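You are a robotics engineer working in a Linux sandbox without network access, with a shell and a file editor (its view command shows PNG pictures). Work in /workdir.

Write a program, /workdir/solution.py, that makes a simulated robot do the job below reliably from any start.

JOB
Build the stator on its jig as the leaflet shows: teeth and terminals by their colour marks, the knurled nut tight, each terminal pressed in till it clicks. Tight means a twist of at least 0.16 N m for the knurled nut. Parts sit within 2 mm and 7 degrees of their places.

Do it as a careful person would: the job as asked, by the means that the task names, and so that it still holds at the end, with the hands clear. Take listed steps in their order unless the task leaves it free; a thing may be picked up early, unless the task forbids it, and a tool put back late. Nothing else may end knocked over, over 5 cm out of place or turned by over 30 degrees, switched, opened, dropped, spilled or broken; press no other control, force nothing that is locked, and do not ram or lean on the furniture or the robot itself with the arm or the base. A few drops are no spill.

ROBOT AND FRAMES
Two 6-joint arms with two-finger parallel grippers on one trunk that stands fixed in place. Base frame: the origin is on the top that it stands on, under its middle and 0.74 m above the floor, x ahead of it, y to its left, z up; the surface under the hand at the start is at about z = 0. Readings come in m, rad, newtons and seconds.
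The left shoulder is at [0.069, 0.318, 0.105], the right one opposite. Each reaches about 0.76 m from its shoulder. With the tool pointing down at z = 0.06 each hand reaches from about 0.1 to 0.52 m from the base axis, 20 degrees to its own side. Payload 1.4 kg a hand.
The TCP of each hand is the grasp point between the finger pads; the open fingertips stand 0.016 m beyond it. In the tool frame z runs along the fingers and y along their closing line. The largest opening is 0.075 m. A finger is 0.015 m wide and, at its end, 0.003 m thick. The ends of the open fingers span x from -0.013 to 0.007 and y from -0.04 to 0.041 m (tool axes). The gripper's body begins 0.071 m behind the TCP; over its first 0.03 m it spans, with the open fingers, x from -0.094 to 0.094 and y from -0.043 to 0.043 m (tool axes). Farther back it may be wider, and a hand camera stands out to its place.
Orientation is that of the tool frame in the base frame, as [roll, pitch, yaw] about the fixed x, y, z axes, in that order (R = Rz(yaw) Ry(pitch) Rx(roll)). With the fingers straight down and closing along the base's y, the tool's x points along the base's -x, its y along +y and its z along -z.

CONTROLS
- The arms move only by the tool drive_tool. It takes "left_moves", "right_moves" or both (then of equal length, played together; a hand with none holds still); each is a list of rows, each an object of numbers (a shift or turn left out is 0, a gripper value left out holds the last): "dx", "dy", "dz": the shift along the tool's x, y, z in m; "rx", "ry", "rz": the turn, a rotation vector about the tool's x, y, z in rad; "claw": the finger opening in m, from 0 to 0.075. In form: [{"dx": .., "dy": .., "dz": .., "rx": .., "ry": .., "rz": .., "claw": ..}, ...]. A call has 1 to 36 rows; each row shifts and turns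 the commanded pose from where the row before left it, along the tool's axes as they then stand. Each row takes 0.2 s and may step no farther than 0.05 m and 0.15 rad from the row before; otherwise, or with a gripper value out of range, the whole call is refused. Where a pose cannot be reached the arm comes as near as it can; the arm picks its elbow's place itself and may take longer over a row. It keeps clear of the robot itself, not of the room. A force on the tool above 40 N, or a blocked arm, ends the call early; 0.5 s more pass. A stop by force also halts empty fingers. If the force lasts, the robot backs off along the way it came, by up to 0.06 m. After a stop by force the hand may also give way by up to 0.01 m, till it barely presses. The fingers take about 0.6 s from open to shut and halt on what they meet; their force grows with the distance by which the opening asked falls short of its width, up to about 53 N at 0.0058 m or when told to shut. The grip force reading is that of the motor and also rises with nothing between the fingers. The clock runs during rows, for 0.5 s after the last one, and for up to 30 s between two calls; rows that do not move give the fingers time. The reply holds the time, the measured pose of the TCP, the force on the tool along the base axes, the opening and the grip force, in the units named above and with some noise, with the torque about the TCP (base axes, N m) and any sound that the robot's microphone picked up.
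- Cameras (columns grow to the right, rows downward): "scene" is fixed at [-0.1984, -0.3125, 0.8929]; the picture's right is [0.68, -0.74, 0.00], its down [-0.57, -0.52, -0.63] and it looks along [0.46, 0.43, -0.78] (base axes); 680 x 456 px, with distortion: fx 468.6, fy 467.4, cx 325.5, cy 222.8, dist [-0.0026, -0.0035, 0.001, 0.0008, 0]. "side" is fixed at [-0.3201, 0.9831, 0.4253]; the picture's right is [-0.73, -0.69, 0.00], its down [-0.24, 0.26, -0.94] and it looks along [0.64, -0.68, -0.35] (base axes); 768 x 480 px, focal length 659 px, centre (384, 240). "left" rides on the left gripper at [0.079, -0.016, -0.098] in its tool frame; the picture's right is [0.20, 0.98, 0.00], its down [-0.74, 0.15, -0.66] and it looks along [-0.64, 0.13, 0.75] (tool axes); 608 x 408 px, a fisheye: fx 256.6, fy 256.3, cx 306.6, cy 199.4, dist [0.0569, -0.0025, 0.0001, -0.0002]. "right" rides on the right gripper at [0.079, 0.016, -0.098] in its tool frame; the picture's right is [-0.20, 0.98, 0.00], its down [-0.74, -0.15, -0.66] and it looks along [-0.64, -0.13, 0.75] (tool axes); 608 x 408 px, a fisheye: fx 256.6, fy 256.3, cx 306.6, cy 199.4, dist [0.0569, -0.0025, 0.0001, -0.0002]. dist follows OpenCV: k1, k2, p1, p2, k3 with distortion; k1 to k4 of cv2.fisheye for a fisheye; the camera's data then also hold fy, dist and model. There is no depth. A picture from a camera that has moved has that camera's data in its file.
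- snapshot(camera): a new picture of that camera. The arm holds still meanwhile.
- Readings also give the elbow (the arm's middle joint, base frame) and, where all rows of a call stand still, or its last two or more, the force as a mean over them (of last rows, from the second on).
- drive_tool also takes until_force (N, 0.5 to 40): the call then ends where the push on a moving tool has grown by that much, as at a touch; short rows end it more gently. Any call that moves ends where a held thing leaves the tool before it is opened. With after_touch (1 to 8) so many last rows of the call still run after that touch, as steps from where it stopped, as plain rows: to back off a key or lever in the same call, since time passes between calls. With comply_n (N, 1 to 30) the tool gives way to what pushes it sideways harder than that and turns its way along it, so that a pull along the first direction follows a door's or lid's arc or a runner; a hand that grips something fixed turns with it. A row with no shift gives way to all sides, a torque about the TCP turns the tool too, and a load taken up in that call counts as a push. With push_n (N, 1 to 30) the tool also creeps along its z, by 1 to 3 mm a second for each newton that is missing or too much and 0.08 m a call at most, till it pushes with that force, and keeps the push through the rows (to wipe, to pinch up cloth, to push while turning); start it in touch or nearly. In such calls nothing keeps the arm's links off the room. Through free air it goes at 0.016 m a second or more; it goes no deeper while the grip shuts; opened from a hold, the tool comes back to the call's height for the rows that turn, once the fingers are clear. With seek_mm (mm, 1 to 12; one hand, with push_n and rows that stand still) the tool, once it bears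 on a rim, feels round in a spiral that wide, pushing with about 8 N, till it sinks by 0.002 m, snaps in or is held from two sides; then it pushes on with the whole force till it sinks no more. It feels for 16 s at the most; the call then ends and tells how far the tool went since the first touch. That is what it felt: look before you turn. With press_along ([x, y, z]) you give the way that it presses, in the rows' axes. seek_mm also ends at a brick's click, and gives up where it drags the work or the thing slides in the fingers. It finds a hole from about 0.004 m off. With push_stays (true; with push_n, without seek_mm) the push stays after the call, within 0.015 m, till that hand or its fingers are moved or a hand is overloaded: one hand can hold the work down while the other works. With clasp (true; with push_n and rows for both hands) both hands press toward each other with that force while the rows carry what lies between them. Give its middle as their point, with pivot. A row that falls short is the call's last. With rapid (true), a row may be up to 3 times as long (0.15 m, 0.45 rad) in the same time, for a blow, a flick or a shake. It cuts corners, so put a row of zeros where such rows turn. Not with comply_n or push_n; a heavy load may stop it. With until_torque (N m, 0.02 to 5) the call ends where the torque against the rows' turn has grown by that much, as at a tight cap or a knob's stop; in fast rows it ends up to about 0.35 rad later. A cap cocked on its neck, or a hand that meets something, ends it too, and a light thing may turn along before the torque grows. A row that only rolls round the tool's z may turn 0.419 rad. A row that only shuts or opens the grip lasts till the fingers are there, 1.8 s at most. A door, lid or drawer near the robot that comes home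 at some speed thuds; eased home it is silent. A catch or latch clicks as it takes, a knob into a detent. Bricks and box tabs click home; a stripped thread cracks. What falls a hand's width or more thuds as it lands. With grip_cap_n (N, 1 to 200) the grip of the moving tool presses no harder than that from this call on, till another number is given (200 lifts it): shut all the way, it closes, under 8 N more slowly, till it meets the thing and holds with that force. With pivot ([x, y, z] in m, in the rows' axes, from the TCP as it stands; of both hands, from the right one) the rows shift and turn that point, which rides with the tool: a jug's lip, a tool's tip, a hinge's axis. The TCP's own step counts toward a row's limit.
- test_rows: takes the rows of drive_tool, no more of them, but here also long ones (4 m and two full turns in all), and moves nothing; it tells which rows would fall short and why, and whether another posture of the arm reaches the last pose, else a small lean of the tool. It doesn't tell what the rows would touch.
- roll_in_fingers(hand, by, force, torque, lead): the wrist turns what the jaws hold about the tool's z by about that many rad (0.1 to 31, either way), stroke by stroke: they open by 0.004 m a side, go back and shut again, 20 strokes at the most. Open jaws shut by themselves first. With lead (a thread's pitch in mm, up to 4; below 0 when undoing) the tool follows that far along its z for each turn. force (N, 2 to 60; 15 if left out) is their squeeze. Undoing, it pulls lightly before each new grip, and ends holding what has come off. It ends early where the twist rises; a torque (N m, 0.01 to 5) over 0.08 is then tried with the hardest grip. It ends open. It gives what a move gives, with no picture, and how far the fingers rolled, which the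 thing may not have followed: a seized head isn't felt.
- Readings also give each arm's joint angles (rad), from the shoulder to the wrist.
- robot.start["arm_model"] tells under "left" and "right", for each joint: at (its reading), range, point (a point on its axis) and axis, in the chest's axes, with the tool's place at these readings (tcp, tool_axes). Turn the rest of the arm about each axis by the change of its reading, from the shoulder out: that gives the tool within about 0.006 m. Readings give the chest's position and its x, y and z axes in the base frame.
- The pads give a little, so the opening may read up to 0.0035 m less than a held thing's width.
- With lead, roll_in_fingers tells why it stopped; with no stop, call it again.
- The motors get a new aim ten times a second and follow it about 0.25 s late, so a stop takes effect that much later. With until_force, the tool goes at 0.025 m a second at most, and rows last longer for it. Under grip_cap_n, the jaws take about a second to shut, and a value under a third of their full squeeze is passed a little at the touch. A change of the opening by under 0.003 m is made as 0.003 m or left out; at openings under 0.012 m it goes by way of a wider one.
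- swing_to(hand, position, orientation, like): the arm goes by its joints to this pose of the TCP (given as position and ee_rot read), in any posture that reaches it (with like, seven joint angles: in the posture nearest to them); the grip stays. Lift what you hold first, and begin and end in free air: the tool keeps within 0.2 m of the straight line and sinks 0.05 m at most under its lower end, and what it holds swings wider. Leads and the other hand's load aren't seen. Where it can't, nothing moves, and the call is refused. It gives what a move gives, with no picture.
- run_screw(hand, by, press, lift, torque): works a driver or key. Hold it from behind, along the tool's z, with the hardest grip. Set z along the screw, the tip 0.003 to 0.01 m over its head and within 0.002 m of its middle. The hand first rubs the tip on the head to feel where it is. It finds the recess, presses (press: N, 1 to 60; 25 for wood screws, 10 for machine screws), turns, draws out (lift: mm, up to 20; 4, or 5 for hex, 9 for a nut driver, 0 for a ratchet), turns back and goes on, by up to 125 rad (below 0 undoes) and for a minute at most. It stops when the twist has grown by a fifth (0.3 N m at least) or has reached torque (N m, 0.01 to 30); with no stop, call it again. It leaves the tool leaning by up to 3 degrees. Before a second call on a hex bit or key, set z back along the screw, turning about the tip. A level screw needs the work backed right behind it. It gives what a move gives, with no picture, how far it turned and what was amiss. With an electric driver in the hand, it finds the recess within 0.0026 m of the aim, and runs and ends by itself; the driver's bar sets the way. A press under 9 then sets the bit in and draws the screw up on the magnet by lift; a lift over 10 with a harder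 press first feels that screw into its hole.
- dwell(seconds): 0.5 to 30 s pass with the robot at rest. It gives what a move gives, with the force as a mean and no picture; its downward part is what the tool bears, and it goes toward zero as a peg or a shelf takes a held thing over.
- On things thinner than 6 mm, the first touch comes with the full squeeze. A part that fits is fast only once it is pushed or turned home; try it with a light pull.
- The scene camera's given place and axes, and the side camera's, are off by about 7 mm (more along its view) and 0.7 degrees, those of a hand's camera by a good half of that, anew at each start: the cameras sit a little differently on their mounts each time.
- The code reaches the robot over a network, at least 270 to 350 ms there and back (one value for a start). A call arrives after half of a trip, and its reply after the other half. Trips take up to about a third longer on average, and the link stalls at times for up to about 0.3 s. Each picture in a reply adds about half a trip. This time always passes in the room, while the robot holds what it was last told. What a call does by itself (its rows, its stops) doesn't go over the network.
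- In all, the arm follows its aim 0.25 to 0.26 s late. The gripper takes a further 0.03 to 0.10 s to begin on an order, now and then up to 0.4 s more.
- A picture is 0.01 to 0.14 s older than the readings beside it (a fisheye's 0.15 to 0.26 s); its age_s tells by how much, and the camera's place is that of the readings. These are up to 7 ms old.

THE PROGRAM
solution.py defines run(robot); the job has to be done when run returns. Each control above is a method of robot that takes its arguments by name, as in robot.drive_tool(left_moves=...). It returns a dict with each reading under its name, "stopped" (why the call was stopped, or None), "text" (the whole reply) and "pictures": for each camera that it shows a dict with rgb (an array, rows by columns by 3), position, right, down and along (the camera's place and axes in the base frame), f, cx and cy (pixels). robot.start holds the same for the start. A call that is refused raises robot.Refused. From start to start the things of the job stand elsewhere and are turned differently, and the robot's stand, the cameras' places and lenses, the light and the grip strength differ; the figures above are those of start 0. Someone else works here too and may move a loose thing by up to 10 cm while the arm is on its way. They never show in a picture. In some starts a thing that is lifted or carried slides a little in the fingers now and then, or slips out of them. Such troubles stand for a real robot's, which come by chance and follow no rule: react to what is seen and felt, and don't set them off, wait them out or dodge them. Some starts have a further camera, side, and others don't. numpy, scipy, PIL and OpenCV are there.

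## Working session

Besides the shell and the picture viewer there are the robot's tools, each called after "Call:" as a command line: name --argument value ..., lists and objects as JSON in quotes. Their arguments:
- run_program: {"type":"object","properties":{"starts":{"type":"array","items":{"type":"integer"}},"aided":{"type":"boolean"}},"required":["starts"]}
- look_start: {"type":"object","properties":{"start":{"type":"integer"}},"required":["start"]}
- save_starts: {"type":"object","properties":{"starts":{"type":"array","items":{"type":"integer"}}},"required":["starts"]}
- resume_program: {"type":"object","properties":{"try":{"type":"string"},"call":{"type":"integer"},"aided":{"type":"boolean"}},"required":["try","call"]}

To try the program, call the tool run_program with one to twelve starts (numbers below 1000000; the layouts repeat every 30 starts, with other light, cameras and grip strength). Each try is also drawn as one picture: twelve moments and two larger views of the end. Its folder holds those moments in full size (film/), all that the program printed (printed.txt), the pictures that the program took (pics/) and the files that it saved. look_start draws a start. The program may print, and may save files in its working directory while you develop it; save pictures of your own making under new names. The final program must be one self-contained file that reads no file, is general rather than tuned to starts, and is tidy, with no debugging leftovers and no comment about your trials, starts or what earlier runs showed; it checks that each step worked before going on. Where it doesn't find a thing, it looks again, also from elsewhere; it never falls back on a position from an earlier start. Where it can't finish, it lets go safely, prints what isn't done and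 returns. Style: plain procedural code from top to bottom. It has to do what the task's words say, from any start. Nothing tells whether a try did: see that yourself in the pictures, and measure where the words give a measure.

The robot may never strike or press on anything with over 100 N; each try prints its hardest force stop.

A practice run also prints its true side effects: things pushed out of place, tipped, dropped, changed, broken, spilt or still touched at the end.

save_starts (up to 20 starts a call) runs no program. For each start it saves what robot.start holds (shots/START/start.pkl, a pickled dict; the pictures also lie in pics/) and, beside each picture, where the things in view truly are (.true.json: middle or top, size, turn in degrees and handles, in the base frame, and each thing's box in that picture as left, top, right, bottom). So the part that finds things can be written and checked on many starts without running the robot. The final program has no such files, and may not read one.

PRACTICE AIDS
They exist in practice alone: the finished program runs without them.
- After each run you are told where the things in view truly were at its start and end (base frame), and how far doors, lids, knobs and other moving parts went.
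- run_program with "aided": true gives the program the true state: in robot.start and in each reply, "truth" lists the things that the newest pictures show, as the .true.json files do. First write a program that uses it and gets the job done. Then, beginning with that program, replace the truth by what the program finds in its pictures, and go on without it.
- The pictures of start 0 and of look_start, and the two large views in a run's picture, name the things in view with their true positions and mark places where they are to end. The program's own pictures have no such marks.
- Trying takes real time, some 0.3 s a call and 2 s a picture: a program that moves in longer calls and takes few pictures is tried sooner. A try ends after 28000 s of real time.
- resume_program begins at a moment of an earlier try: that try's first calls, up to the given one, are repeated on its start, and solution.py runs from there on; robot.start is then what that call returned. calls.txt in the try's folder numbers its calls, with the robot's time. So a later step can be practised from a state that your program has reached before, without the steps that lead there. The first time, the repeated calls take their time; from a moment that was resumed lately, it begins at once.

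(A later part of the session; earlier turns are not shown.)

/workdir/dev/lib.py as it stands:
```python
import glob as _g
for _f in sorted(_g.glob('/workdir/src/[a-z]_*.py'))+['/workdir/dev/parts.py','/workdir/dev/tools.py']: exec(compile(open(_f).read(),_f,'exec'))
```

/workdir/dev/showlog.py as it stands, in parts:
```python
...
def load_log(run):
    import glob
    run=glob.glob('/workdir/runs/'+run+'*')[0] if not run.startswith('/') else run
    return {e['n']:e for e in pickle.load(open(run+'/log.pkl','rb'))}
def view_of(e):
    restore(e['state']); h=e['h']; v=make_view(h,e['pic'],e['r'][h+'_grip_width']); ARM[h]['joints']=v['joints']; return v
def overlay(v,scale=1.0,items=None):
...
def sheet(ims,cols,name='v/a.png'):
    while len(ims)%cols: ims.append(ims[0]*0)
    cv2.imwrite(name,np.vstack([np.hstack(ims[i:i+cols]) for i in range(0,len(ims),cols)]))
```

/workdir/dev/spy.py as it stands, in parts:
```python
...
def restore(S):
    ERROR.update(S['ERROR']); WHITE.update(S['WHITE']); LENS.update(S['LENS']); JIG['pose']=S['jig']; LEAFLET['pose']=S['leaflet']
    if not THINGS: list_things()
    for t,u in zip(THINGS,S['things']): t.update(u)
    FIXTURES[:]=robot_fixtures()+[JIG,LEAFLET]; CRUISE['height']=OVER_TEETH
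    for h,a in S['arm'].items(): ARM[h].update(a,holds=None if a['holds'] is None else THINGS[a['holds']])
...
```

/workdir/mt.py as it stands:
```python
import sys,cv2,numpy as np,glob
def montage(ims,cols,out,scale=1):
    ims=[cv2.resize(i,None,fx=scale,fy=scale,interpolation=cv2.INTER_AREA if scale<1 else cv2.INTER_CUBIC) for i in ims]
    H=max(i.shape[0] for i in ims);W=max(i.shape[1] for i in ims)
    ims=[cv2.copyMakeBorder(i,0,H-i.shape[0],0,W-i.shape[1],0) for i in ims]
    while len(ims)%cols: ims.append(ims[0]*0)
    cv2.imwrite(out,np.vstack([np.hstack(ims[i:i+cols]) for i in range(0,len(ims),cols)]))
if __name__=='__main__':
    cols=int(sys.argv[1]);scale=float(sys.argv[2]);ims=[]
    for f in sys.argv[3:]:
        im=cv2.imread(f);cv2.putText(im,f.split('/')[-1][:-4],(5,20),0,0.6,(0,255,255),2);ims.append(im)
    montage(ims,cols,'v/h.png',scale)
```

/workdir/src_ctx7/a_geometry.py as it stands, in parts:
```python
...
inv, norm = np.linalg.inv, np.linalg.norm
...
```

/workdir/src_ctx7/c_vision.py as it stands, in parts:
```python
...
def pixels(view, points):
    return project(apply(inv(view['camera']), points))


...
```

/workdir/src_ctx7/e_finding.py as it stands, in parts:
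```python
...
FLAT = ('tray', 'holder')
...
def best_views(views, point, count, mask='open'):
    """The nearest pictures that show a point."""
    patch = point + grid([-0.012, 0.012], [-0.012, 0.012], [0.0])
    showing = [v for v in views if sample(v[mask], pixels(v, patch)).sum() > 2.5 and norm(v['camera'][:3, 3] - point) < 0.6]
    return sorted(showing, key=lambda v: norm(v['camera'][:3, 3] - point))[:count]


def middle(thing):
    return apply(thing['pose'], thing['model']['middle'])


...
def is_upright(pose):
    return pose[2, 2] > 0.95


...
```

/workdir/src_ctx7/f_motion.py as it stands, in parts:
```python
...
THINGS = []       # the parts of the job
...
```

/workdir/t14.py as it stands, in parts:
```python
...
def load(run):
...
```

Call:
run_program --starts '[11,18,20,21,22,23,24,25,26,27,28,29]' --aided true

```text
start 11: the program ran to its end; ended at 123 s after 67 calls; force stops 0; side effects: none; picture: runs/033_start11/film.png
truly, at the start (base frame, m): red wound tooth middle [0.383, -0.133, 0.031], turned 16.0 degrees; red wound tooth middle [0.079, 0.041, 0.031], turned 170.0 degrees; yellow wound tooth middle [0.163, 0.081, 0.031], turned -133.0 degrees; yellow wound tooth middle [0.164, -0.095, 0.031], turned 51.0 degrees; blue wound tooth middle [0.332, -0.472, 0.031], turned 58.0 degrees; blue wound tooth middle [0.416, -0.03, 0.031], turned 137.0 degrees; red wound tooth middle [0.477, 0.054, 0.031], turned -36.0 degrees; red wound tooth middle [0.407, -0.444, 0.031], turned -29.0 degrees; yellow wound tooth middle [0.486, -0.127, 0.031], turned -14.0 degrees; yellow wound tooth middle [0.073, -0.081, 0.031], turned 80.0 degrees; blue wound tooth middle [0.401, 0.069, 0.031], turned 150.0 degrees; blue wound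 tooth middle [0.154, 0.001, 0.031], turned 64.0 degrees; stator sleeve middle [0.293, 0.407, 0.015], turned 99.0 degrees; centring mandrel middle [0.432, 0.202, 0.041], turned -22.0 degrees; connection board middle [0.453, -0.295, 0.008], turned 82.0 degrees; knurled nut middle [0.39, -0.193, 0.01], turned -109.0 degrees
truly, at the end (base frame, m): red wound tooth middle [0.383, -0.133, 0.031], turned 16.0 degrees; red wound tooth middle [0.079, 0.041, 0.031], turned 170.0 degrees; yellow wound tooth middle [0.163, 0.081, 0.031], turned -133.0 degrees; yellow wound tooth middle [0.164, -0.095, 0.031], turned 51.0 degrees; blue wound tooth middle [0.332, -0.472, 0.031], turned 58.0 degrees; blue wound tooth middle [0.416, -0.03, 0.031], turned 137.0 degrees; red wound tooth middle [0.477, 0.054, 0.031], turned -36.0 degrees; red wound tooth middle [0.407, -0.444, 0.031], turned -29.0 degrees; yellow wound tooth middle [0.486, -0.127, 0.031], turned -14.0 degrees; yellow wound tooth middle [0.073, -0.081, 0.031], turned 80.0 degrees; blue wound tooth middle [0.401, 0.069, 0.031], turned 150.0 degrees; blue wound tooth middle [0.154, 0.001, 0.031], turned 64.0 degrees; stator sleeve middle [0.293, 0.407, 0.015], turned 99.0 degrees; centring mandrel middle [0.432, 0.202, 0.041], turned -22.0 degrees; connection board middle [0.453, -0.295, 0.008], turned 82.0 degrees; knurled nut middle [0.39, -0.193, 0.01], turned -109.0 degrees
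jig at [ 0.294 -0.021], calibrated to 0.69 px

start 18: the program ran to its end; ended at 124 s after 67 calls; force stops 0; side effects: none; picture: runs/033_start18/film.png
truly, at the start (base frame, m): red wound tooth middle [0.388, 0.063, 0.031], turned 54.0 degrees; red wound tooth middle [0.363, 0.366, 0.031], turned -165.0 degrees; yellow wound tooth middle [0.202, -0.245, 0.031], turned -98.0 degrees; yellow wound tooth middle [0.135, 0.041, 0.031], turned 115.0 degrees; blue wound tooth middle [0.126, -0.007, 0.031], turned -83.0 degrees; blue wound tooth middle [0.17, 0.243, 0.031], turned 126.0 degrees; red wound tooth middle [0.361, 0.274, 0.031], turned -129.0 degrees; red wound tooth middle [0.385, -0.335, 0.031], turned 137.0 degrees; yellow wound tooth middle [0.459, 0.447, 0.031], turned -103.0 degrees; yellow wound tooth middle [0.429, -0.265, 0.031], turned -146.0 degrees; blue wound tooth middle [0.459, 0.358, 0.031], turned 127.0 degrees; blue wound tooth middle [0.06, -0.168, 0.031], turned 5.0 degrees; stator sleeve middle [0.325, 0.545, 0.015], turned 137.0 degrees; centring mandrel middle [0.435, 0.221, 0.041], turned -120.0 degrees; connection board middle [0.397, -0.062, 0.008], turned 165.0 degrees; knurled nut middle [0.38, -0.244, 0.01], turned -93.0 degrees
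truly, at the end (base frame, m): red wound tooth middle [0.388, 0.063, 0.031], turned 54.0 degrees; red wound tooth middle [0.363, 0.366, 0.031], turned -165.0 degrees; yellow wound tooth middle [0.202, -0.245, 0.031], turned -98.0 degrees; yellow wound tooth middle [0.135, 0.041, 0.031], turned 115.0 degrees; blue wound tooth middle [0.126, -0.007, 0.031], turned -83.0 degrees; blue wound tooth middle [0.17, 0.243, 0.031], turned 126.0 degrees; red wound tooth middle [0.361, 0.274, 0.031], turned -129.0 degrees; red wound tooth middle [0.385, -0.335, 0.031], turned 137.0 degrees; yellow wound tooth middle [0.459, 0.447, 0.031], turned -103.0 degrees; yellow wound tooth middle [0.429, -0.265, 0.031], turned -146.0 degrees; blue wound tooth middle [0.459, 0.358, 0.031], turned 127.0 degrees; blue wound tooth middle [0.06, -0.168, 0.031], turned 5.0 degrees; stator sleeve middle [0.325, 0.545, 0.015], turned 137.0 degrees; centring mandrel middle [0.435, 0.221, 0.041], turned -120.0 degrees; connection board middle [0.397, -0.062, 0.008], turned 165.0 degrees; knurled nut middle [0.38, -0.244, 0.01], turned -93.0 degrees
jig at [0.284 0.126], calibrated to 0.72 px

start 20: the program ran to its end; ended at 121 s after 67 calls; force stops 0; side effects: none; picture: runs/033_start20/film.png
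truly, at the start (base frame, m): red wound tooth middle [0.377, -0.187, 0.01], turned -149.0 degrees; red wound tooth middle [0.447, 0.144, 0.031], turned -2.0 degrees; yellow wound tooth middle [0.074, 0.054, 0.031], turned -110.0 degrees; yellow wound tooth middle [0.128, 0.097, 0.031], turned -57.0 degrees; blue wound tooth middle [0.148, -0.002, 0.031], turned 56.0 degrees; blue wound tooth middle [0.454, 0.358, 0.031], turned 170.0 degrees; red wound tooth middle [0.365, 0.372, 0.031], turned 124.0 degrees; red wound tooth middle [0.402, -0.009, 0.031], turned -140.0 degrees; yellow wound tooth middle [0.129, 0.166, 0.031], turned 52.0 degrees; yellow wound tooth middle [0.466, 0.032, 0.031], turned 118.0 degrees; blue wound tooth middle [0.359, 0.289, 0.031], turned 155.0 degrees; blue wound tooth middle [0.183, 0.159, 0.031], turned -53.0 degrees; stator sleeve middle [0.308, 0.546, 0.015], turned 125.0 degrees; centring mandrel middle [0.432, 0.23, 0.041], turned 94.0 degrees; connection board middle [0.54, -0.169, 0.008], turned 24.0 degrees; knurled nut middle [0.446, -0.288, 0.01], turned 152.0 degrees
truly, at the end (base frame, m): red wound tooth middle [0.377, -0.187, 0.01], turned -149.0 degrees; red wound tooth middle [0.447, 0.144, 0.031], turned -2.0 degrees; yellow wound tooth middle [0.074, 0.054, 0.031], turned -110.0 degrees; yellow wound tooth middle [0.128, 0.097, 0.031], turned -57.0 degrees; blue wound tooth middle [0.148, -0.002, 0.031], turned 56.0 degrees; blue wound tooth middle [0.454, 0.358, 0.031], turned 170.0 degrees; red wound tooth middle [0.365, 0.372, 0.031], turned 124.0 degrees; red wound tooth middle [0.402, -0.009, 0.031], turned -140.0 degrees; yellow wound tooth middle [0.129, 0.166, 0.031], turned 52.0 degrees; yellow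 wound tooth middle [0.466, 0.032, 0.031], turned 118.0 degrees; blue wound tooth middle [0.359, 0.289, 0.031], turned 155.0 degrees; blue wound tooth middle [0.183, 0.159, 0.031], turned -53.0 degrees; stator sleeve middle [0.308, 0.546, 0.015], turned 125.0 degrees; centring mandrel middle [0.432, 0.23, 0.041], turned 94.0 degrees; connection board middle [0.54, -0.169, 0.008], turned 24.0 degrees; knurled nut middle [0.446, -0.288, 0.01], turned 152.0 degrees
jig at [0.275 0.125], calibrated to 0.81 px

start 21: the program ran to its end; ended at 123 s after 67 calls; force stops 0; side effects: none; picture: runs/033_start21/film.png
truly, at the start (base frame, m): red wound tooth middle [0.201, -0.381, 0.031], turned 11.0 degrees; red wound tooth middle [0.163, 0.192, 0.031], turned -140.0 degrees; yellow wound tooth middle [0.078, -0.143, 0.031], turned -97.0 degrees; yellow wound tooth middle [0.37, 0.311, 0.031], turned 95.0 degrees; blue wound tooth middle [0.482, -0.336, 0.031], turned -77.0 degrees; blue wound tooth middle [0.16, 0.092, 0.031], turned 119.0 degrees; red wound tooth middle [0.382, 0.225, 0.031], turned -98.0 degrees; red wound tooth middle [0.117, -0.078, 0.031], turned 71.0 degrees; yellow wound tooth middle [0.104, 0.094, 0.031], turned -89.0 degrees; yellow wound tooth middle [0.348, -0.21, 0.031], turned 120.0 degrees; blue wound tooth middle [0.435, 0.354, 0.031], turned -160.0 degrees; blue wound tooth middle [0.423, 0.019, 0.031], turned 164.0 degrees; stator sleeve middle [0.252, 0.428, 0.015], turned 66.0 degrees; centring mandrel middle [0.429, 0.131, 0.041], turned -93.0 degrees; connection board middle [0.433, -0.227, 0.008], turned 180.0 degrees; knurled nut middle [0.408, -0.356, 0.01], turned 115.0 degrees
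truly, at the end (base frame, m): red wound tooth middle [0.201, -0.381, 0.031], turned 11.0 degrees; red wound tooth middle [0.163, 0.192, 0.031], turned -140.0 degrees; yellow wound tooth middle [0.078, -0.143, 0.031], turned -97.0 degrees; yellow wound tooth middle [0.37, 0.311, 0.031], turned 95.0 degrees; blue wound tooth middle [0.482, -0.336, 0.031], turned -77.0 degrees; blue wound tooth middle [0.16, 0.092, 0.031], turned 119.0 degrees; red wound tooth middle [0.382, 0.225, 0.031], turned -98.0 degrees; red wound tooth middle [0.117, -0.078, 0.031], turned 71.0 degrees; yellow wound tooth middle [0.104, 0.094, 0.031], turned -89.0 degrees; yellow wound tooth middle [0.348, -0.21, 0.031], turned 120.0 degrees; blue wound tooth middle [0.435, 0.354, 0.031], turned -160.0 degrees; blue wound tooth middle [0.423, 0.019, 0.031], turned 164.0 degrees; stator sleeve middle [0.252, 0.428, 0.015], turned 66.0 degrees; centring mandrel middle [0.429, 0.131, 0.041], turned -93.0 degrees; connection board middle [0.433, -0.227, 0.008], turned 180.0 degrees; knurled nut middle [0.408, -0.356, 0.01], turned 115.0 degrees
jig at [0.286 0.024], calibrated to 0.87 px

start 22: the program ran to its end; ended at 122 s after 67 calls; force stops 0; side effects: none; picture: runs/033_start22/film.png
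truly, at the start (base frame, m): red wound tooth middle [0.118, -0.031, 0.031], turned -164.0 degrees; red wound tooth middle [0.372, 0.143, 0.031], turned -49.0 degrees; yellow wound tooth middle [0.465, -0.142, 0.031], turned -71.0 degrees; yellow wound tooth middle [0.378, 0.022, 0.031], turned 171.0 degrees; blue wound tooth middle [0.239, -0.179, 0.031], turned -165.0 degrees; blue wound tooth middle [0.165, 0.203, 0.031], turned 10.0 degrees; red wound tooth middle [0.082, 0.091, 0.031], turned 95.0 degrees; red wound tooth middle [0.107, -0.442, 0.031], turned -168.0 degrees; yellow wound tooth middle [0.382, 0.086, 0.031], turned 52.0 degrees; yellow wound tooth middle [0.539, -0.335, 0.031], turned -163.0 degrees; blue wound tooth middle [0.431, -0.021, 0.031], turned 16.0 degrees; blue wound tooth middle [0.157, 0.017, 0.031], turned -153.0 degrees; stator sleeve middle [0.324, 0.361, 0.015], turned -73.0 degrees; centring mandrel middle [0.449, 0.049, 0.041], turned 177.0 degrees; connection board middle [0.385, -0.245, 0.008], turned -80.0 degrees; knurled nut middle [0.341, -0.423, 0.01], turned -164.0 degrees
truly, at the end (base frame, m): red wound tooth middle [0.118, -0.031, 0.031], turned -164.0 degrees; red wound tooth middle [0.372, 0.143, 0.031], turned -49.0 degrees; yellow wound tooth middle [0.465, -0.142, 0.031], turned -71.0 degrees; yellow wound tooth middle [0.378, 0.022, 0.031], turned 171.0 degrees; blue wound tooth middle [0.239, -0.179, 0.031], turned -165.0 degrees; blue wound tooth middle [0.165, 0.203, 0.031], turned 10.0 degrees; red wound tooth middle [0.082, 0.091, 0.031], turned 95.0 degrees; red wound tooth middle [0.107, -0.442, 0.031], turned -168.0 degrees; yellow wound tooth middle [0.382, 0.086, 0.031], turned 52.0 degrees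; yellow wound tooth middle [0.539, -0.335, 0.031], turned -163.0 degrees; blue wound tooth middle [0.431, -0.021, 0.031], turned 16.0 degrees; blue wound tooth middle [0.157, 0.017, 0.031], turned -153.0 degrees; stator sleeve middle [0.324, 0.361, 0.015], turned -73.0 degrees; centring mandrel middle [0.449, 0.049, 0.041], turned 177.0 degrees; connection board middle [0.385, -0.245, 0.008], turned -80.0 degrees; knurled nut middle [0.341, -0.423, 0.01], turned -164.0 degrees
jig at [ 0.283 -0.073], calibrated to 0.76 px

start 23: the program ran to its end; ended at 120 s after 67 calls; force stops 0; side effects: none; picture: runs/033_start23/film.png
truly, at the start (base frame, m): red wound tooth middle [0.372, -0.311, 0.031], turned 3.0 degrees; red wound tooth middle [0.165, -0.25, 0.031], turned 117.0 degrees; yellow wound tooth middle [0.426, -0.357, 0.031], turned -125.0 degrees; yellow wound tooth middle [0.459, -0.182, 0.031], turned -63.0 degrees; blue wound tooth middle [0.307, -0.638, 0.031], turned 92.0 degrees; blue wound tooth middle [0.139, 0.103, 0.031], turned -155.0 degrees; red wound tooth middle [0.432, -0.099, 0.031], turned -174.0 degrees; red wound tooth middle [0.456, -0.588, 0.031], turned -78.0 degrees; yellow wound tooth middle [0.151, -0.039, 0.031], turned -46.0 degrees; yellow wound tooth middle [0.17, -0.174, 0.031], turned -78.0 degrees; blue wound tooth middle [0.36, -0.049, 0.031], turned -39.0 degrees; blue wound tooth middle [0.186, -0.104, 0.011], turned 108.0 degrees; stator sleeve middle [0.471, 0.169, 0.015], turned -91.0 degrees; centring mandrel middle [0.441, -0.014, 0.041], turned 152.0 degrees; connection board middle [0.134, -0.507, 0.008], turned 88.0 degrees; knurled nut middle [0.379, -0.48, 0.01], turned -59.0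 degrees
truly, at the end (base frame, m): red wound tooth middle [0.372, -0.311, 0.031], turned 3.0 degrees; red wound tooth middle [0.165, -0.25, 0.031], turned 117.0 degrees; yellow wound tooth middle [0.426, -0.357, 0.031], turned -125.0 degrees; yellow wound tooth middle [0.459, -0.182, 0.031], turned -63.0 degrees; blue wound tooth middle [0.307, -0.638, 0.031], turned 92.0 degrees; blue wound tooth middle [0.139, 0.103, 0.031], turned -155.0 degrees; red wound tooth middle [0.432, -0.099, 0.031], turned -174.0 degrees; red wound tooth middle [0.456, -0.588, 0.031], turned -78.0 degrees; yellow wound tooth middle [0.151, -0.039, 0.031], turned -46.0 degrees; yellow wound tooth middle [0.17, -0.174, 0.031], turned -78.0 degrees; blue wound tooth middle [0.36, -0.049, 0.031], turned -39.0 degrees; blue wound tooth middle [0.186, -0.104, 0.011], turned 108.0 degrees; stator sleeve middle [0.471, 0.169, 0.015], turned -91.0 degrees; centring mandrel middle [0.441, -0.014, 0.041], turned 152.0 degrees; connection board middle [0.134, -0.507, 0.008], turned 88.0 degrees; knurled nut middle [0.379, -0.48, 0.01], turned -59.0 degrees
jig at [ 0.292 -0.174], calibrated to 1.03 px

start 24: the program ran to its end; ended at 119 s after 67 calls; force stops 0; side effects: none; picture: runs/033_start24/film.png
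truly, at the start (base frame, m): red wound tooth middle [0.537, -0.496, 0.031], turned 80.0 degrees; red wound tooth middle [0.106, 0.017, 0.031], turned -38.0 degrees; yellow wound tooth middle [0.423, -0.223, 0.031], turned 104.0 degrees; yellow wound tooth middle [0.189, -0.12, 0.031], turned 157.0 degrees; blue wound tooth middle [0.442, -0.148, 0.031], turned 20.0 degrees; blue wound tooth middle [0.467, -0.196, 0.031], turned 3.0 degrees; red wound tooth middle [0.516, 0.083, 0.031], turned 25.0 degrees; red wound tooth middle [0.457, -0.306, 0.031], turned -32.0 degrees; yellow wound tooth middle [0.346, -0.055, 0.031], turned -162.0 degrees; yellow wound tooth middle [0.167, -0.257, 0.031], turned -173.0 degrees; blue wound tooth middle [0.078, -0.066, 0.031], turned 103.0 degrees; blue wound tooth middle [0.136, -0.43, 0.031], turned -86.0 degrees; stator sleeve middle [0.332, 0.267, 0.015], turned 134.0 degrees; centring mandrel middle [0.423, -0.033, 0.041], turned -156.0 degrees; connection board middle [0.429, -0.414, 0.008], turned -90.0 degrees; knurled nut middle [0.468, -0.564, 0.01], turned -143.0 degrees
truly, at the end (base frame, m): red wound tooth middle [0.537, -0.496, 0.031], turned 80.0 degrees; red wound tooth middle [0.106, 0.017, 0.031], turned -38.0 degrees; yellow wound tooth middle [0.423, -0.223, 0.031], turned 104.0 degrees; yellow wound tooth middle [0.189, -0.12, 0.031], turned 157.0 degrees; blue wound tooth middle [0.442, -0.148, 0.031], turned 20.0 degrees; blue wound tooth middle [0.467, -0.196, 0.031], turned 3.0 degrees; red wound tooth middle [0.516, 0.083, 0.031], turned 25.0 degrees; red wound tooth middle [0.457, -0.306, 0.031], turned -32.0 degrees; yellow wound tooth middle [0.346, -0.055, 0.031], turned -162.0 degrees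; yellow wound tooth middle [0.167, -0.257, 0.031], turned -173.0 degrees; blue wound tooth middle [0.078, -0.066, 0.031], turned 103.0 degrees; blue wound tooth middle [0.136, -0.43, 0.031], turned -86.0 degrees; stator sleeve middle [0.332, 0.267, 0.015], turned 134.0 degrees; centring mandrel middle [0.423, -0.033, 0.041], turned -156.0 degrees; connection board middle [0.429, -0.414, 0.008], turned -90.0 degrees; knurled nut middle [0.468, -0.564, 0.01], turned -143.0 degrees
jig at [ 0.28  -0.174], calibrated to 0.73 px

start 25: the program ran to its end; ended at 119 s after 67 calls; force stops 0; side effects: none; picture: runs/033_start25/film.png
truly, at the start (base frame, m): red wound tooth middle [0.055, -0.105, 0.031], turned -166.0 degrees; red wound tooth middle [0.374, 0.372, 0.031], turned 172.0 degrees; yellow wound tooth middle [0.139, 0.082, 0.031], turned 74.0 degrees; yellow wound tooth middle [0.05, 0.439, 0.031], turned -39.0 degrees; blue wound tooth middle [0.352, 0.096, 0.031], turned 150.0 degrees; blue wound tooth middle [0.423, 0.674, 0.031], turned -11.0 degrees; red wound tooth middle [0.442, 0.33, 0.031], turned 91.0 degrees; red wound tooth middle [0.454, 0.136, 0.031], turned 82.0 degrees; yellow wound tooth middle [0.461, 0.389, 0.031], turned 145.0 degrees; yellow wound tooth middle [0.135, -0.118, 0.031], turned 87.0 degrees; blue wound tooth middle [0.04, 0.493, 0.031], turned -119.0 degrees; blue wound tooth middle [0.156, 0.216, 0.031], turned -91.0 degrees; stator sleeve middle [0.357, 0.574, 0.015], turned 3.0 degrees; centring mandrel middle [0.439, 0.246, 0.041], turned -109.0 degrees; connection board middle [0.437, -0.165, 0.008], turned 93.0 degrees; knurled nut middle [0.297, -0.109, 0.01], turned -118.0 degrees
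truly, at the end (base frame, m): red wound tooth middle [0.055, -0.105, 0.031], turned -166.0 degrees; red wound tooth middle [0.374, 0.372, 0.031], turned 172.0 degrees; yellow wound tooth middle [0.139, 0.082, 0.031], turned 74.0 degrees; yellow wound tooth middle [0.05, 0.439, 0.031], turned -39.0 degrees; blue wound tooth middle [0.352, 0.096, 0.031], turned 150.0 degrees; blue wound tooth middle [0.423, 0.674, 0.031], turned -11.0 degrees; red wound tooth middle [0.442, 0.33, 0.031], turned 91.0 degrees; red wound tooth middle [0.454, 0.136, 0.031], turned 82.0 degrees; yellow wound tooth middle [0.461, 0.389, 0.031], turned 145.0 degrees; yellow wound tooth middle [0.135, -0.118, 0.031], turned 87.0 degrees; blue wound tooth middle [0.04, 0.493, 0.031], turned -119.0 degrees; blue wound tooth middle [0.156, 0.216, 0.031], turned -91.0 degrees; stator sleeve middle [0.357, 0.574, 0.015], turned 3.0 degrees; centring mandrel middle [0.439, 0.246, 0.041], turned -109.0 degrees; connection board middle [0.437, -0.165, 0.008], turned 93.0 degrees; knurled nut middle [0.297, -0.109, 0.01], turned -118.0 degrees
jig at [0.286 0.227], calibrated to 0.82 px

start 26: the program ran to its end; ended at 117 s after 67 calls; force stops 0; side effects: none; picture: runs/033_start26/film.png
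truly, at the start (base frame, m): red wound tooth middle [0.142, 0.231, 0.031], turned -88.0 degrees; red wound tooth middle [0.066, 0.145, 0.031], turned 7.0 degrees; yellow wound tooth middle [0.438, -0.249, 0.031], turned 118.0 degrees; yellow wound tooth middle [0.164, 0.445, 0.031], turned -58.0 degrees; blue wound tooth middle [0.437, 0.149, 0.031], turned 110.0 degrees; blue wound tooth middle [0.413, 0.341, 0.031], turned 116.0 degrees; red wound tooth middle [0.193, 0.238, 0.031], turned 175.0 degrees; red wound tooth middle [0.085, -0.098, 0.031], turned 104.0 degrees; yellow wound tooth middle [0.38, 0.325, 0.01], turned -124.0 degrees; yellow wound tooth middle [0.154, 0.097, 0.031], turned 68.0 degrees; blue wound tooth middle [0.322, 0.373, 0.011], turned 169.0 degrees; blue wound tooth middle [0.192, 0.286, 0.031], turned -18.0 degrees; stator sleeve middle [0.331, 0.673, 0.015], turned -147.0 degrees; centring mandrel middle [0.09, 0.536, 0.041], turned 145.0 degrees; connection board middle [0.403, 0.041, 0.008], turned -62.0 degrees; knurled nut middle [0.539, -0.029, 0.01], turned 92.0 degrees
truly, at the end (base frame, m): red wound tooth middle [0.142, 0.231, 0.031], turned -88.0 degrees; red wound tooth middle [0.066, 0.145, 0.031], turned 7.0 degrees; yellow wound tooth middle [0.438, -0.249, 0.031], turned 118.0 degrees; yellow wound tooth middle [0.164, 0.445, 0.031], turned -58.0 degrees; blue wound tooth middle [0.437, 0.149, 0.031], turned 110.0 degrees; blue wound tooth middle [0.413, 0.341, 0.031], turned 116.0 degrees; red wound tooth middle [0.193, 0.238, 0.031], turned 175.0 degrees; red wound tooth middle [0.085, -0.098, 0.031], turned 104.0 degrees; yellow wound tooth middle [0.38, 0.325, 0.01], turned -124.0 degrees; yellow wound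 tooth middle [0.154, 0.097, 0.031], turned 68.0 degrees; blue wound tooth middle [0.322, 0.373, 0.011], turned 169.0 degrees; blue wound tooth middle [0.192, 0.286, 0.031], turned -18.0 degrees; stator sleeve middle [0.331, 0.673, 0.015], turned -147.0 degrees; centring mandrel middle [0.09, 0.536, 0.041], turned 145.0 degrees; connection board middle [0.403, 0.041, 0.008], turned -62.0 degrees; knurled nut middle [0.539, -0.029, 0.01], turned 92.0 degrees
jig at [0.297 0.222], calibrated to 0.78 px

start 27: the program ran to its end; ended at 122 s after 67 calls; force stops 0; side effects: none; picture: runs/033_start27/film.png
truly, at the start (base frame, m): red wound tooth middle [0.487, -0.049, 0.031], turned 114.0 degrees; red wound tooth middle [0.432, 0.345, 0.031], turned -23.0 degrees; yellow wound tooth middle [0.06, 0.089, 0.031], turned 91.0 degrees; yellow wound tooth middle [0.38, 0.395, 0.031], turned -9.0 degrees; blue wound tooth middle [0.347, -0.048, 0.031], turned -148.0 degrees; blue wound tooth middle [0.111, 0.13, 0.031], turned -29.0 degrees; red wound tooth middle [0.412, 0.179, 0.031], turned -132.0 degrees; red wound tooth middle [0.152, -0.15, 0.031], turned -68.0 degrees; yellow wound tooth middle [0.431, 0.493, 0.031], turned -161.0 degrees; yellow wound tooth middle [0.468, 0.115, 0.031], turned -2.0 degrees; blue wound tooth middle [0.088, 0.479, 0.031], turned -124.0 degrees; blue wound tooth middle [0.361, 0.031, 0.031], turned 31.0 degrees; stator sleeve middle [0.423, 0.626, 0.015], turned -7.0 degrees; centring mandrel middle [0.443, 0.251, 0.041], turned -71.0 degrees; connection board middle [0.46, -0.244, 0.008], turned -135.0 degrees; knurled nut middle [0.437, 0.044, 0.01], turned -162.0 degrees
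truly, at the end (base frame, m): red wound tooth middle [0.487, -0.049, 0.031], turned 114.0 degrees; red wound tooth middle [0.432, 0.345, 0.031], turned -23.0 degrees; yellow wound tooth middle [0.06, 0.089, 0.031], turned 91.0 degrees; yellow wound tooth middle [0.38, 0.395, 0.031], turned -9.0 degrees; blue wound tooth middle [0.347, -0.048, 0.031], turned -148.0 degrees; blue wound tooth middle [0.111, 0.13, 0.031], turned -29.0 degrees; red wound tooth middle [0.412, 0.179, 0.031], turned -132.0 degrees; red wound tooth middle [0.152, -0.15, 0.031], turned -68.0 degrees; yellow wound tooth middle [0.431, 0.493, 0.031], turned -161.0 degrees; yellow wound tooth middle [0.468, 0.115, 0.031], turned -2.0 degrees; blue wound tooth middle [0.088, 0.479, 0.031], turned -124.0 degrees; blue wound tooth middle [0.361, 0.031, 0.031], turned 31.0 degrees; stator sleeve middle [0.423, 0.626, 0.015], turned -7.0 degrees; centring mandrel middle [0.443, 0.251, 0.041], turned -71.0 degrees; connection board middle [0.46, -0.244, 0.008], turned -135.0 degrees; knurled nut middle [0.437, 0.044, 0.01], turned -162.0 degrees
jig at [0.287 0.232], calibrated to 0.91 px

start 28: the program ran to its end; ended at 119 s after 67 calls; force stops 0; side effects: none; picture: runs/033_start28/film.png
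truly, at the start (base frame, m): red wound tooth middle [0.413, 0.001, 0.031], turned -65.0 degrees; red wound tooth middle [0.444, 0.135, 0.031], turned -159.0 degrees; yellow wound tooth middle [0.13, 0.025, 0.031], turned 103.0 degrees; yellow wound tooth middle [0.197, 0.472, 0.031], turned -64.0 degrees; blue wound tooth middle [0.355, -0.016, 0.031], turned 48.0 degrees; blue wound tooth middle [0.354, 0.39, 0.031], turned 15.0 degrees; red wound tooth middle [0.514, 0.255, 0.031], turned -63.0 degrees; red wound tooth middle [0.089, -0.161, 0.031], turned -106.0 degrees; yellow wound tooth middle [0.536, 0.305, 0.031], turned 135.0 degrees; yellow wound tooth middle [0.157, 0.07, 0.031], turned 154.0 degrees; blue wound tooth middle [0.427, 0.189, 0.031], turned 12.0 degrees; blue wound tooth middle [0.369, -0.114, 0.012], turned -126.0 degrees; stator sleeve middle [0.339, 0.56, 0.015], turned -45.0 degrees; centring mandrel middle [0.383, 0.303, 0.041], turned 52.0 degrees; connection board middle [0.42, -0.097, 0.008], turned -88.0 degrees; knurled nut middle [0.433, -0.185, 0.01], turned 158.0 degrees
truly, at the end (base frame, m): red wound tooth middle [0.413, 0.001, 0.031], turned -65.0 degrees; red wound tooth middle [0.444, 0.135, 0.031], turned -159.0 degrees; yellow wound tooth middle [0.13, 0.025, 0.031], turned 103.0 degrees; yellow wound tooth middle [0.197, 0.472, 0.031], turned -64.0 degrees; blue wound tooth middle [0.355, -0.016, 0.031], turned 48.0 degrees; blue wound tooth middle [0.354, 0.39, 0.031], turned 15.0 degrees; red wound tooth middle [0.514, 0.255, 0.031], turned -63.0 degrees; red wound tooth middle [0.089, -0.161, 0.031], turned -106.0 degrees; yellow wound tooth middle [0.536, 0.305, 0.031], turned 135.0 degrees; yellow wound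 tooth middle [0.157, 0.07, 0.031], turned 154.0 degrees; blue wound tooth middle [0.427, 0.189, 0.031], turned 12.0 degrees; blue wound tooth middle [0.369, -0.114, 0.012], turned -126.0 degrees; stator sleeve middle [0.339, 0.56, 0.015], turned -45.0 degrees; centring mandrel middle [0.383, 0.303, 0.041], turned 52.0 degrees; connection board middle [0.42, -0.097, 0.008], turned -88.0 degrees; knurled nut middle [0.433, -0.185, 0.01], turned 158.0 degrees
jig at [0.294 0.121], calibrated to 0.62 px

start 29: the program ran to its end; ended at 118 s after 67 calls; force stops 0; side effects: none; picture: runs/033_start29/film.png
truly, at the start (base frame, m): red wound tooth middle [0.197, -0.601, 0.031], turned -164.0 degrees; red wound tooth middle [0.439, -0.11, 0.031], turned 6.0 degrees; yellow wound tooth middle [0.106, -0.189, 0.031], turned 58.0 degrees; yellow wound tooth middle [0.391, 0.009, 0.031], turned 133.0 degrees; blue wound tooth middle [0.08, -0.51, 0.031], turned 122.0 degrees; blue wound tooth middle [0.107, 0.094, 0.031], turned 86.0 degrees; red wound tooth middle [0.311, 0.15, 0.031], turned 15.0 degrees; red wound tooth middle [0.353, -0.639, 0.031], turned -19.0 degrees; yellow wound tooth middle [0.222, -0.06, 0.019], turned 12.0 degrees; yellow wound tooth middle [0.433, -0.588, 0.031], turned 74.0 degrees; blue wound tooth middle [0.168, 0.093, 0.031], turned -6.0 degrees; blue wound tooth middle [0.161, -0.231, 0.031], turned 104.0 degrees; stator sleeve middle [0.466, 0.15, 0.015], turned 167.0 degrees; centring mandrel middle [0.143, -0.014, 0.041], turned 16.0 degrees; connection board middle [0.438, -0.494, 0.008], turned 61.0 degrees; knurled nut middle [0.383, -0.335, 0.01], turned -148.0 degrees
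truly, at the end (base frame, m): red wound tooth middle [0.197, -0.601, 0.031], turned -164.0 degrees; red wound tooth middle [0.439, -0.11, 0.031], turned 6.0 degrees; yellow wound tooth middle [0.106, -0.189, 0.031], turned 58.0 degrees; yellow wound tooth middle [0.391, 0.009, 0.031], turned 133.0 degrees; blue wound tooth middle [0.08, -0.51, 0.031], turned 122.0 degrees; blue wound tooth middle [0.107, 0.094, 0.031], turned 86.0 degrees; red wound tooth middle [0.311, 0.15, 0.031], turned 15.0 degrees; red wound tooth middle [0.353, -0.639, 0.031], turned -19.0 degrees; yellow wound tooth middle [0.222, -0.06, 0.019], turned 12.0 degrees; yellow wound tooth middle [0.433, -0.588, 0.031], turned 74.0 degrees; blue wound tooth middle [0.168, 0.093, 0.031], turned -6.0 degrees; blue wound tooth middle [0.161, -0.231, 0.031], turned 104.0 degrees; stator sleeve middle [0.466, 0.15, 0.015], turned 167.0 degrees; centring mandrel middle [0.143, -0.014, 0.041], turned 16.0 degrees; connection board middle [0.438, -0.494, 0.008], turned 61.0 degrees; knurled nut middle [0.383, -0.335, 0.01], turned -148.0 degrees
jig at [ 0.289 -0.178], calibrated to 0.73 px
```

```bash
cd /workdir; export OMP_NUM_THREADS=1 OPENBLAS_NUM_THREADS=1; grep -H missing runs/033*/debug.txt | cut -c1-150; cat > t51.py <<'E'
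exec(open('dev/showlog.py').read())
# compare surveyed places with the truth
for run in sorted(glob.glob('runs/033*')):
    restore(pickle.load(open(run+'/ck_67.pkl','rb')))
    L=pickle.load(open(run+'/log.pkl','rb')); T={}
    for e in L:
        tr=e['truth']; tr=tr['things'] if isinstance(tr,dict) else tr
        for t in tr or []: T[t['name'],tuple(t['centre'])]=t
    out=[]
    for t in THINGS:
        if t['pose'] is None or t['kind'] in FLAT: continue
        c=[u for u in T.values() if all(w in u['name'] for w in t['name'].split())]
        if not c: out.append(t['name']+'?'); continue
        u=min(c,key=lambda u:norm(np.array(u['centre'])-middle(t))); d=norm(np.array(u['centre'])-middle(t))
        up=is_upright(t['pose'])
        if d>0.024 or (not up and t['kind']=='tooth') or t['merit']<0.6: out.append(f"{t['name']} {middle(t).round(3)} d{d*1e3:.0f} m{t['merit']:.2f} ax{t['pose'][:3,2].round(2)} x{t['pose'][:3,0].round(2)} true tilt {u['tilt']}")
    print(run[-7:],[ (t['name'][0],middle(t).round(3).tolist()) for t in THINGS if t['kind']=='terminal' and t['pose'] is not None]); [print('    ',o) for o in out]
E
python3 t51.py
```

```text
runs/033_start11/debug.txt:[67] missing ['tray']
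runs/033_start18/debug.txt:[67] missing []
runs/033_start20/debug.txt:[67] missing []
runs/033_start21/debug.txt:[67] missing []
runs/033_start22/debug.txt:[67] missing []
runs/033_start23/debug.txt:[67] missing []
runs/033_start24/debug.txt:[67] missing []
runs/033_start25/debug.txt:[67] missing []
runs/033_start26/debug.txt:[67] missing []
runs/033_start27/debug.txt:[67] missing []
runs/033_start28/debug.txt:[67] missing []
runs/033_start29/debug.txt:[67] missing []
start11 [('r', [0.412, -0.381, 0.006]), ('y', [0.229, -0.322, 0.006]), ('b', [0.365, -0.336, 0.006])]
     red terminal?
     yellow terminal?
     blue terminal?
start18 [('r', [0.202, -0.334, 0.007]), ('y', [0.208, -0.182, 0.007]), ('b', [0.334, -0.404, 0.008])]
     red terminal?
     yellow terminal?
     blue terminal?
start20 [('r', [0.304, -0.369, 0.006]), ('y', [0.057, -0.103, 0.006]), ('b', [0.129, -0.322, 0.006])]
     red tooth [ 0.359 -0.19   0.013] d18 m0.88 ax[ 0.51 -0.86 -0.  ] x[-0.83 -0.5   0.27] true tilt 90
     red terminal?
     yellow terminal?
     blue terminal?
start21 [('r', [0.317, -0.366, 0.006]), ('y', [0.187, -0.323, 0.006]), ('b', [0.339, -0.323, 0.006])]
     red terminal?
     yellow terminal?
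     blue terminal?
start22 [('r', [0.392, -0.385, 0.005]), ('y', [0.199, -0.417, 0.006]), ('b', [0.139, -0.464, 0.006])]
     red terminal?
     yellow terminal?
     blue terminal?
start23 [('r', [0.054, -0.532, 0.006]), ('y', [0.218, -0.503, 0.006]), ('b', [0.202, -0.647, 0.006])]
     red terminal?
     yellow terminal?
     blue tooth [ 0.156 -0.033  0.03 ] d80 m0.43 ax[-0.  0.  1.] x[-0.69  0.73 -0.  ] true tilt 90
     blue terminal?
start24 [('r', [0.21, -0.624, 0.006]), ('y', [0.375, -0.538, 0.005]), ('b', [0.298, -0.695, 0.006])]
     red terminal?
     yellow terminal?
     blue terminal?
start25 [('r', [0.396, -0.069, 0.006]), ('y', [0.223, -0.09, 0.019]), ('b', [0.345, -0.167, 0.008])]
     red terminal?
     yellow terminal?
     blue terminal?
start26 [('r', [0.352, -0.234, 0.007]), ('y', [0.518, -0.097, 0.007]), ('b', [0.336, -0.092, 0.007])]
     red terminal?
     yellow tooth [0.387 0.321 0.012] d8 m1.03 ax[ 0.82 -0.57  0.02] x[-0.56 -0.8   0.24] true tilt 90
     yellow terminal?
     blue tooth [0.331 0.371 0.01 ] d9 m0.86 ax[ 0.27 -0.96 -0.02] x[-0.07  0.   -1.  ] true tilt 90
     blue terminal?
start27 [('r', [0.433, -0.138, 0.006]), ('y', [0.092, -0.037, 0.008]), ('b', [0.34, -0.155, 0.007])]
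     red terminal?
     yellow terminal?
     blue tooth [0.08  0.483 0.031] d9 m0.59 ax[0. 0. 1.] x[-0.03 -1.    0.  ] true tilt 0
     blue terminal?
start28 [('r', [0.475, -0.287, 0.006]), ('y', [0.375, -0.215, 0.006]), ('b', [0.328, -0.173, 0.006])]
     red terminal?
     yellow terminal?
     blue tooth [ 0.368 -0.121  0.013] d7 m0.90 ax[ 0.8  -0.6   0.04] x[-0.59 -0.78  0.2 ] true tilt 87
     blue terminal?
start29 [('r', [0.257, -0.619, 0.031]), ('y', [0.34, -0.489, 0.005]), ('b', [0.309, -0.596, 0.006])]
     red terminal?
     yellow tooth [ 0.223 -0.061  0.02 ] d2 m0.93 ax[-0.29  0.9   0.33] x[0.92 0.17 0.34] true tilt 71
     yellow terminal?
     blue terminal?
```

```bash
cd /workdir; export OMP_NUM_THREADS=1 OPENBLAS_NUM_THREADS=1; cat > t52.py <<'E'
# t52.py run:x,y,z ...   three nearest survey pictures of a place, zoomed, with the found poses
exec(open('dev/showlog.py').read())
ims=[]
for a in sys.argv[1:]:
    run,p=a.split(':'); p=np.array([float(x) for x in p.split(',')]); L=load_log(run)
    S=pickle.load(open(sorted(glob.glob(glob.glob('runs/'+run+'*')[0]+'/ck_*.pkl'),key=lambda f:int(f.split('_')[-1][:-4]))[0],'rb'))
    V=[]
    for n,e in L.items():
        if n<=S['n']: e['state']=S; V.append(view_of(e))
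    for v in best_views(V,p,4):
        c=pixels(v,p); Z=3.0; x,y=(c*Z).astype(int)
        items=[(t['model'],t['pose']) for t in THINGS if t['pose'] is not None and norm(middle(t)-p)<0.09]
        ims.append(cv2.copyMakeBorder(overlay(v,Z,items),125,125,125,125,0)[y:y+250,x:x+250].copy())
    while len(ims)%4: ims.append(ims[0]*0)
sheet(ims,4)
E
python3 t52.py 033_start29:0.257,-0.619,0.02 033_start25:0.223,-0.09,0.02 033_start23:0.175,-0.104,0.012
```

```text
(no output)
```

View /workdir/v/a.png

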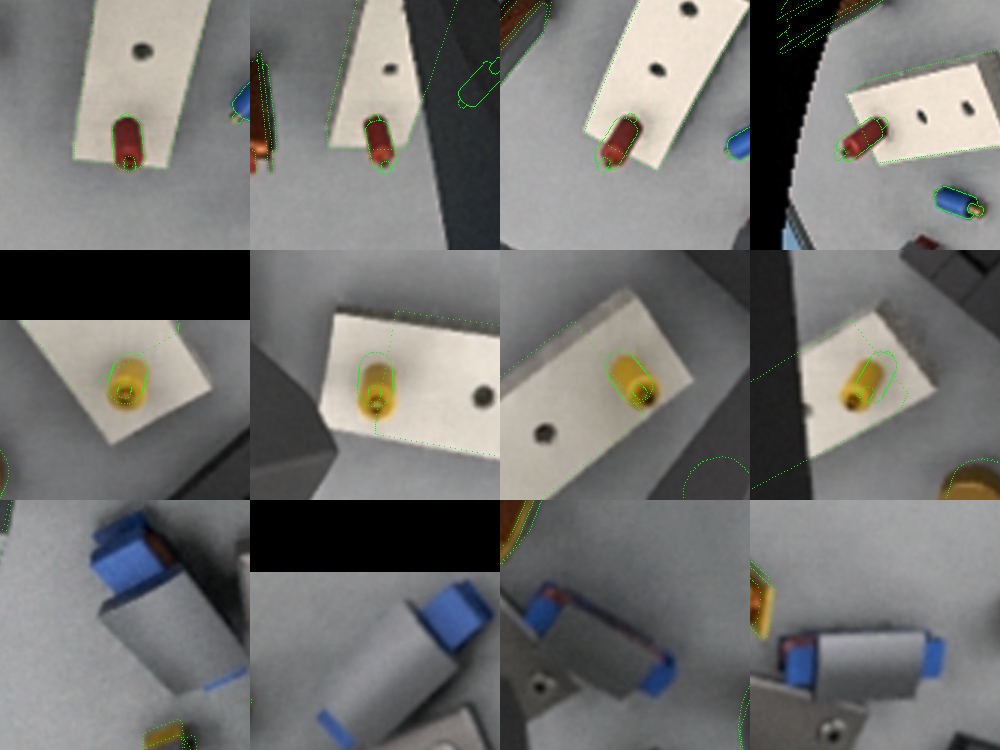

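```bash
cd /workdir; cat t24.py; sed -n 60,104p dev/tools.py; ls runs/009_start12 runs/013_start5 | grep -v png
```

```text
exec(open('dev/lib.py').read())
list_things()
for run in [RUNS[int(i)] for i in sys.argv[1:]]:
    V,jig,T=quick(run); JIG['pose']=jig; FIXTURES.clear(); TRACE.clear()
    for t in THINGS: t['pose']=None
    FIXTURES.append(body([(rod(55, 0, 600, sides=16), DARK)], np.eye(4)))
    FIXTURES.extend(body([(rod(42, 0, 110, sides=16), DARK), (box(-45, 30, 102, 0, 8), DARK)], foot(hand)) for hand in SIDE)
    t0=time.time(); LEAFLET['pose']=find_leaflet(V,jig); L=LEAFLET; FIXTURES.extend([L,JIG]); t1=time.time()
    find_things(V,(0.3,jig[1,3]),(0.34,0.68))
    print(run[-8:],'leaflet',untwist(L['pose'])[[0,1,5]]-[0,jig[1,3],0],round(t1-t0,1),round(time.time()-t1,1),'missing',[t['name'] for t in THINGS if t['pose'] is None],'low',[(t['name'],round(float(t['merit']),2)) for t in THINGS if t['merit']<0.62])
    for t in T:
        c=[(norm(middle(u)-t['centre']),i) for i,u in enumerate(THINGS) if u['pose'] is not None and u['kind']==kind_of(t) and (u['colour'] is None or u['colour']==colour_of(t))]
        if not c or min(c)[0]>0.008: print('   BAD',t['name'],t['centre'],t['tilt'],min(c) if c else None); continue
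        P=THINGS[min(c)[1]]['pose']; dy=(np.degrees(np.arctan2(P[1,0],P[0,0]))-t['yaw']+180)%360-180
        if 'tooth' in t['name'] and not t['tilt'] and abs(dy)>4: print('   YAW',t['name'],t['centre'],dy)
        if t['tilt'] and 0: print('   lying',t['name'],t['tilt'],round(t['yaw']),'axis',np.degrees([np.arccos(P[2,2]),np.arctan2(P[1,2],P[0,2])]).round(),'x up',P[2,0].round(2),round(min(c)[0]*1e3,1))
    if os.environ.get('V'):
        for r in TRACE: print('     ',r[0],r[1].round(3),round(r[2],2),round(r[3],2),r[4],r[5],round(r[6]))
    pickle.dump(([t['pose'] for t in THINGS],TRACE,L['pose']),open(run+'/found.pkl','wb'))
            tools[h],s=measure_fingertips(h,[v for v in V if v['hand']==h])
            if verbose: print(h,'fingers',round(s,2),untwist(inv(mount(h,np.zeros(17)))@inv(tools[h]))*1000)
        pickle.dump((M,tools),open(f,'wb'))
    for v,m in zip(V,M): v['marks']=m
    jig,rms=calibrate(V,tools)
    for v in V: develop(v)
    balance_colours(V,jig)
    for v in V: develop(v)
    if verbose:
        print(run,[sum(1 for v in V if v['hand']==h and v['marks']) for h in SIDE],'jig',untwist(jig)[[0,1,5]],'rms',round(rms,3),WHITE)
        for h in SIDE: e=ERROR[h]; print('   ',np.degrees(e[:6]).round(2),(e[6:9]*1e3).round(1),np.degrees(e[9:12]).round(2),(e[12:15]*1e3).round(1),np.degrees(e[15:]).round(2))
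    T=[]
    for v in V:
        for t in v['truth'] or []:
            if not any(t['name']==u['name'] and norm(np.subtract(t['centre'],u['centre']))<0.005 for u in T): T.append(t)
    return V,jig,T
def kind_of(t): return [k for k in DIM if k in t['name']][0]
def colour_of(t): return {'red':0,'yel':1,'blu':2}.get(t['name'][:3],0)
def good_views(V,p,n=6,far=0.45):
    c=[(norm(v['camera'][:3,3]-p),i) for i,v in enumerate(V) if (sample(v['open'],pixels(v,p+grid([-.015,.015],[-.015,.015],[0.])))>0.99).all()]
    return [V[i] for d,i in sorted(c)[:n] if d<far]
def quick(run):
    """views, jig, truth in my frame (cached)"""
    f=run+'/quick.pkl'
    if not os.path.exists(f):
        V,jig,T=load_survey(run,False)
        MS={c:shape(solids_of('tooth',DIM['tooth'],c)) for c in range(3)}; A=[];B=[]
        for t in T:
            if 'tooth' not in t['name'] or t['tilt']: continue
            P=shift(*t['centre'][:2])@rz(np.radians(t['yaw']))@shift(-0.002)
            vs=good_views(V,np.array(t['centre']))
            if len(vs)<2: continue
            Q,s=fit(MS[colour_of(t)],P,vs,[.010,.010,.003,.01,.01,.04],search=3)
            A.append(P[:3,3]);B.append(Q[:3,3])
        A,B=np.array(A),np.array(B)
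        x=least_squares(lambda x:(apply(shift(x[0],x[1])@rz(x[2]),A)-B)[:,:2].ravel(),np.zeros(3),loss='cauchy',f_scale=0.002)
        X=shift(*x.x[:2])@rz(x.x[2]); print(run,x.x,np.median(np.abs(x.fun)))
        for t in T: t['centre']=apply(X,np.array(t['centre'])); t['yaw']+=np.degrees(x.x[2])
        pickle.dump((dict(ERROR),dict(WHITE),jig,T),open(f,'wb'))
    E,W,jig,T=pickle.load(open(f,'rb')); ERROR.update(E); WHITE.update(W)
    L=pickle.load(open(run+'/log.pkl','rb'))
    V=[make_view(e['h'],e['pic'],e['r'][e['h']+'_grip_width']) for e in L]
    for v in V: v['lens']=dict(LENS)
    return V,jig,T
RUNS=sorted(glob.glob('/workdir/runs/00[89]*'),key=lambda r:int(r.split('start')[1]))
runs/009_start12:
cal.pkl
calls.txt
film
found.pkl
log.pkl
pics
printed.txt
quick.pkl
solution.py

runs/013_start5:
calls.txt
ck_108.pkl
ck_127.pkl
ck_147.pkl
ck_167.pkl
ck_187.pkl
ck_206.pkl
ck_235.pkl
ck_262.pkl
ck_294.pkl
ck_326.pkl
ck_67.pkl
ck_87.pkl
debug.txt
film
log.pkl
pics
printed.txt
solution.py
```

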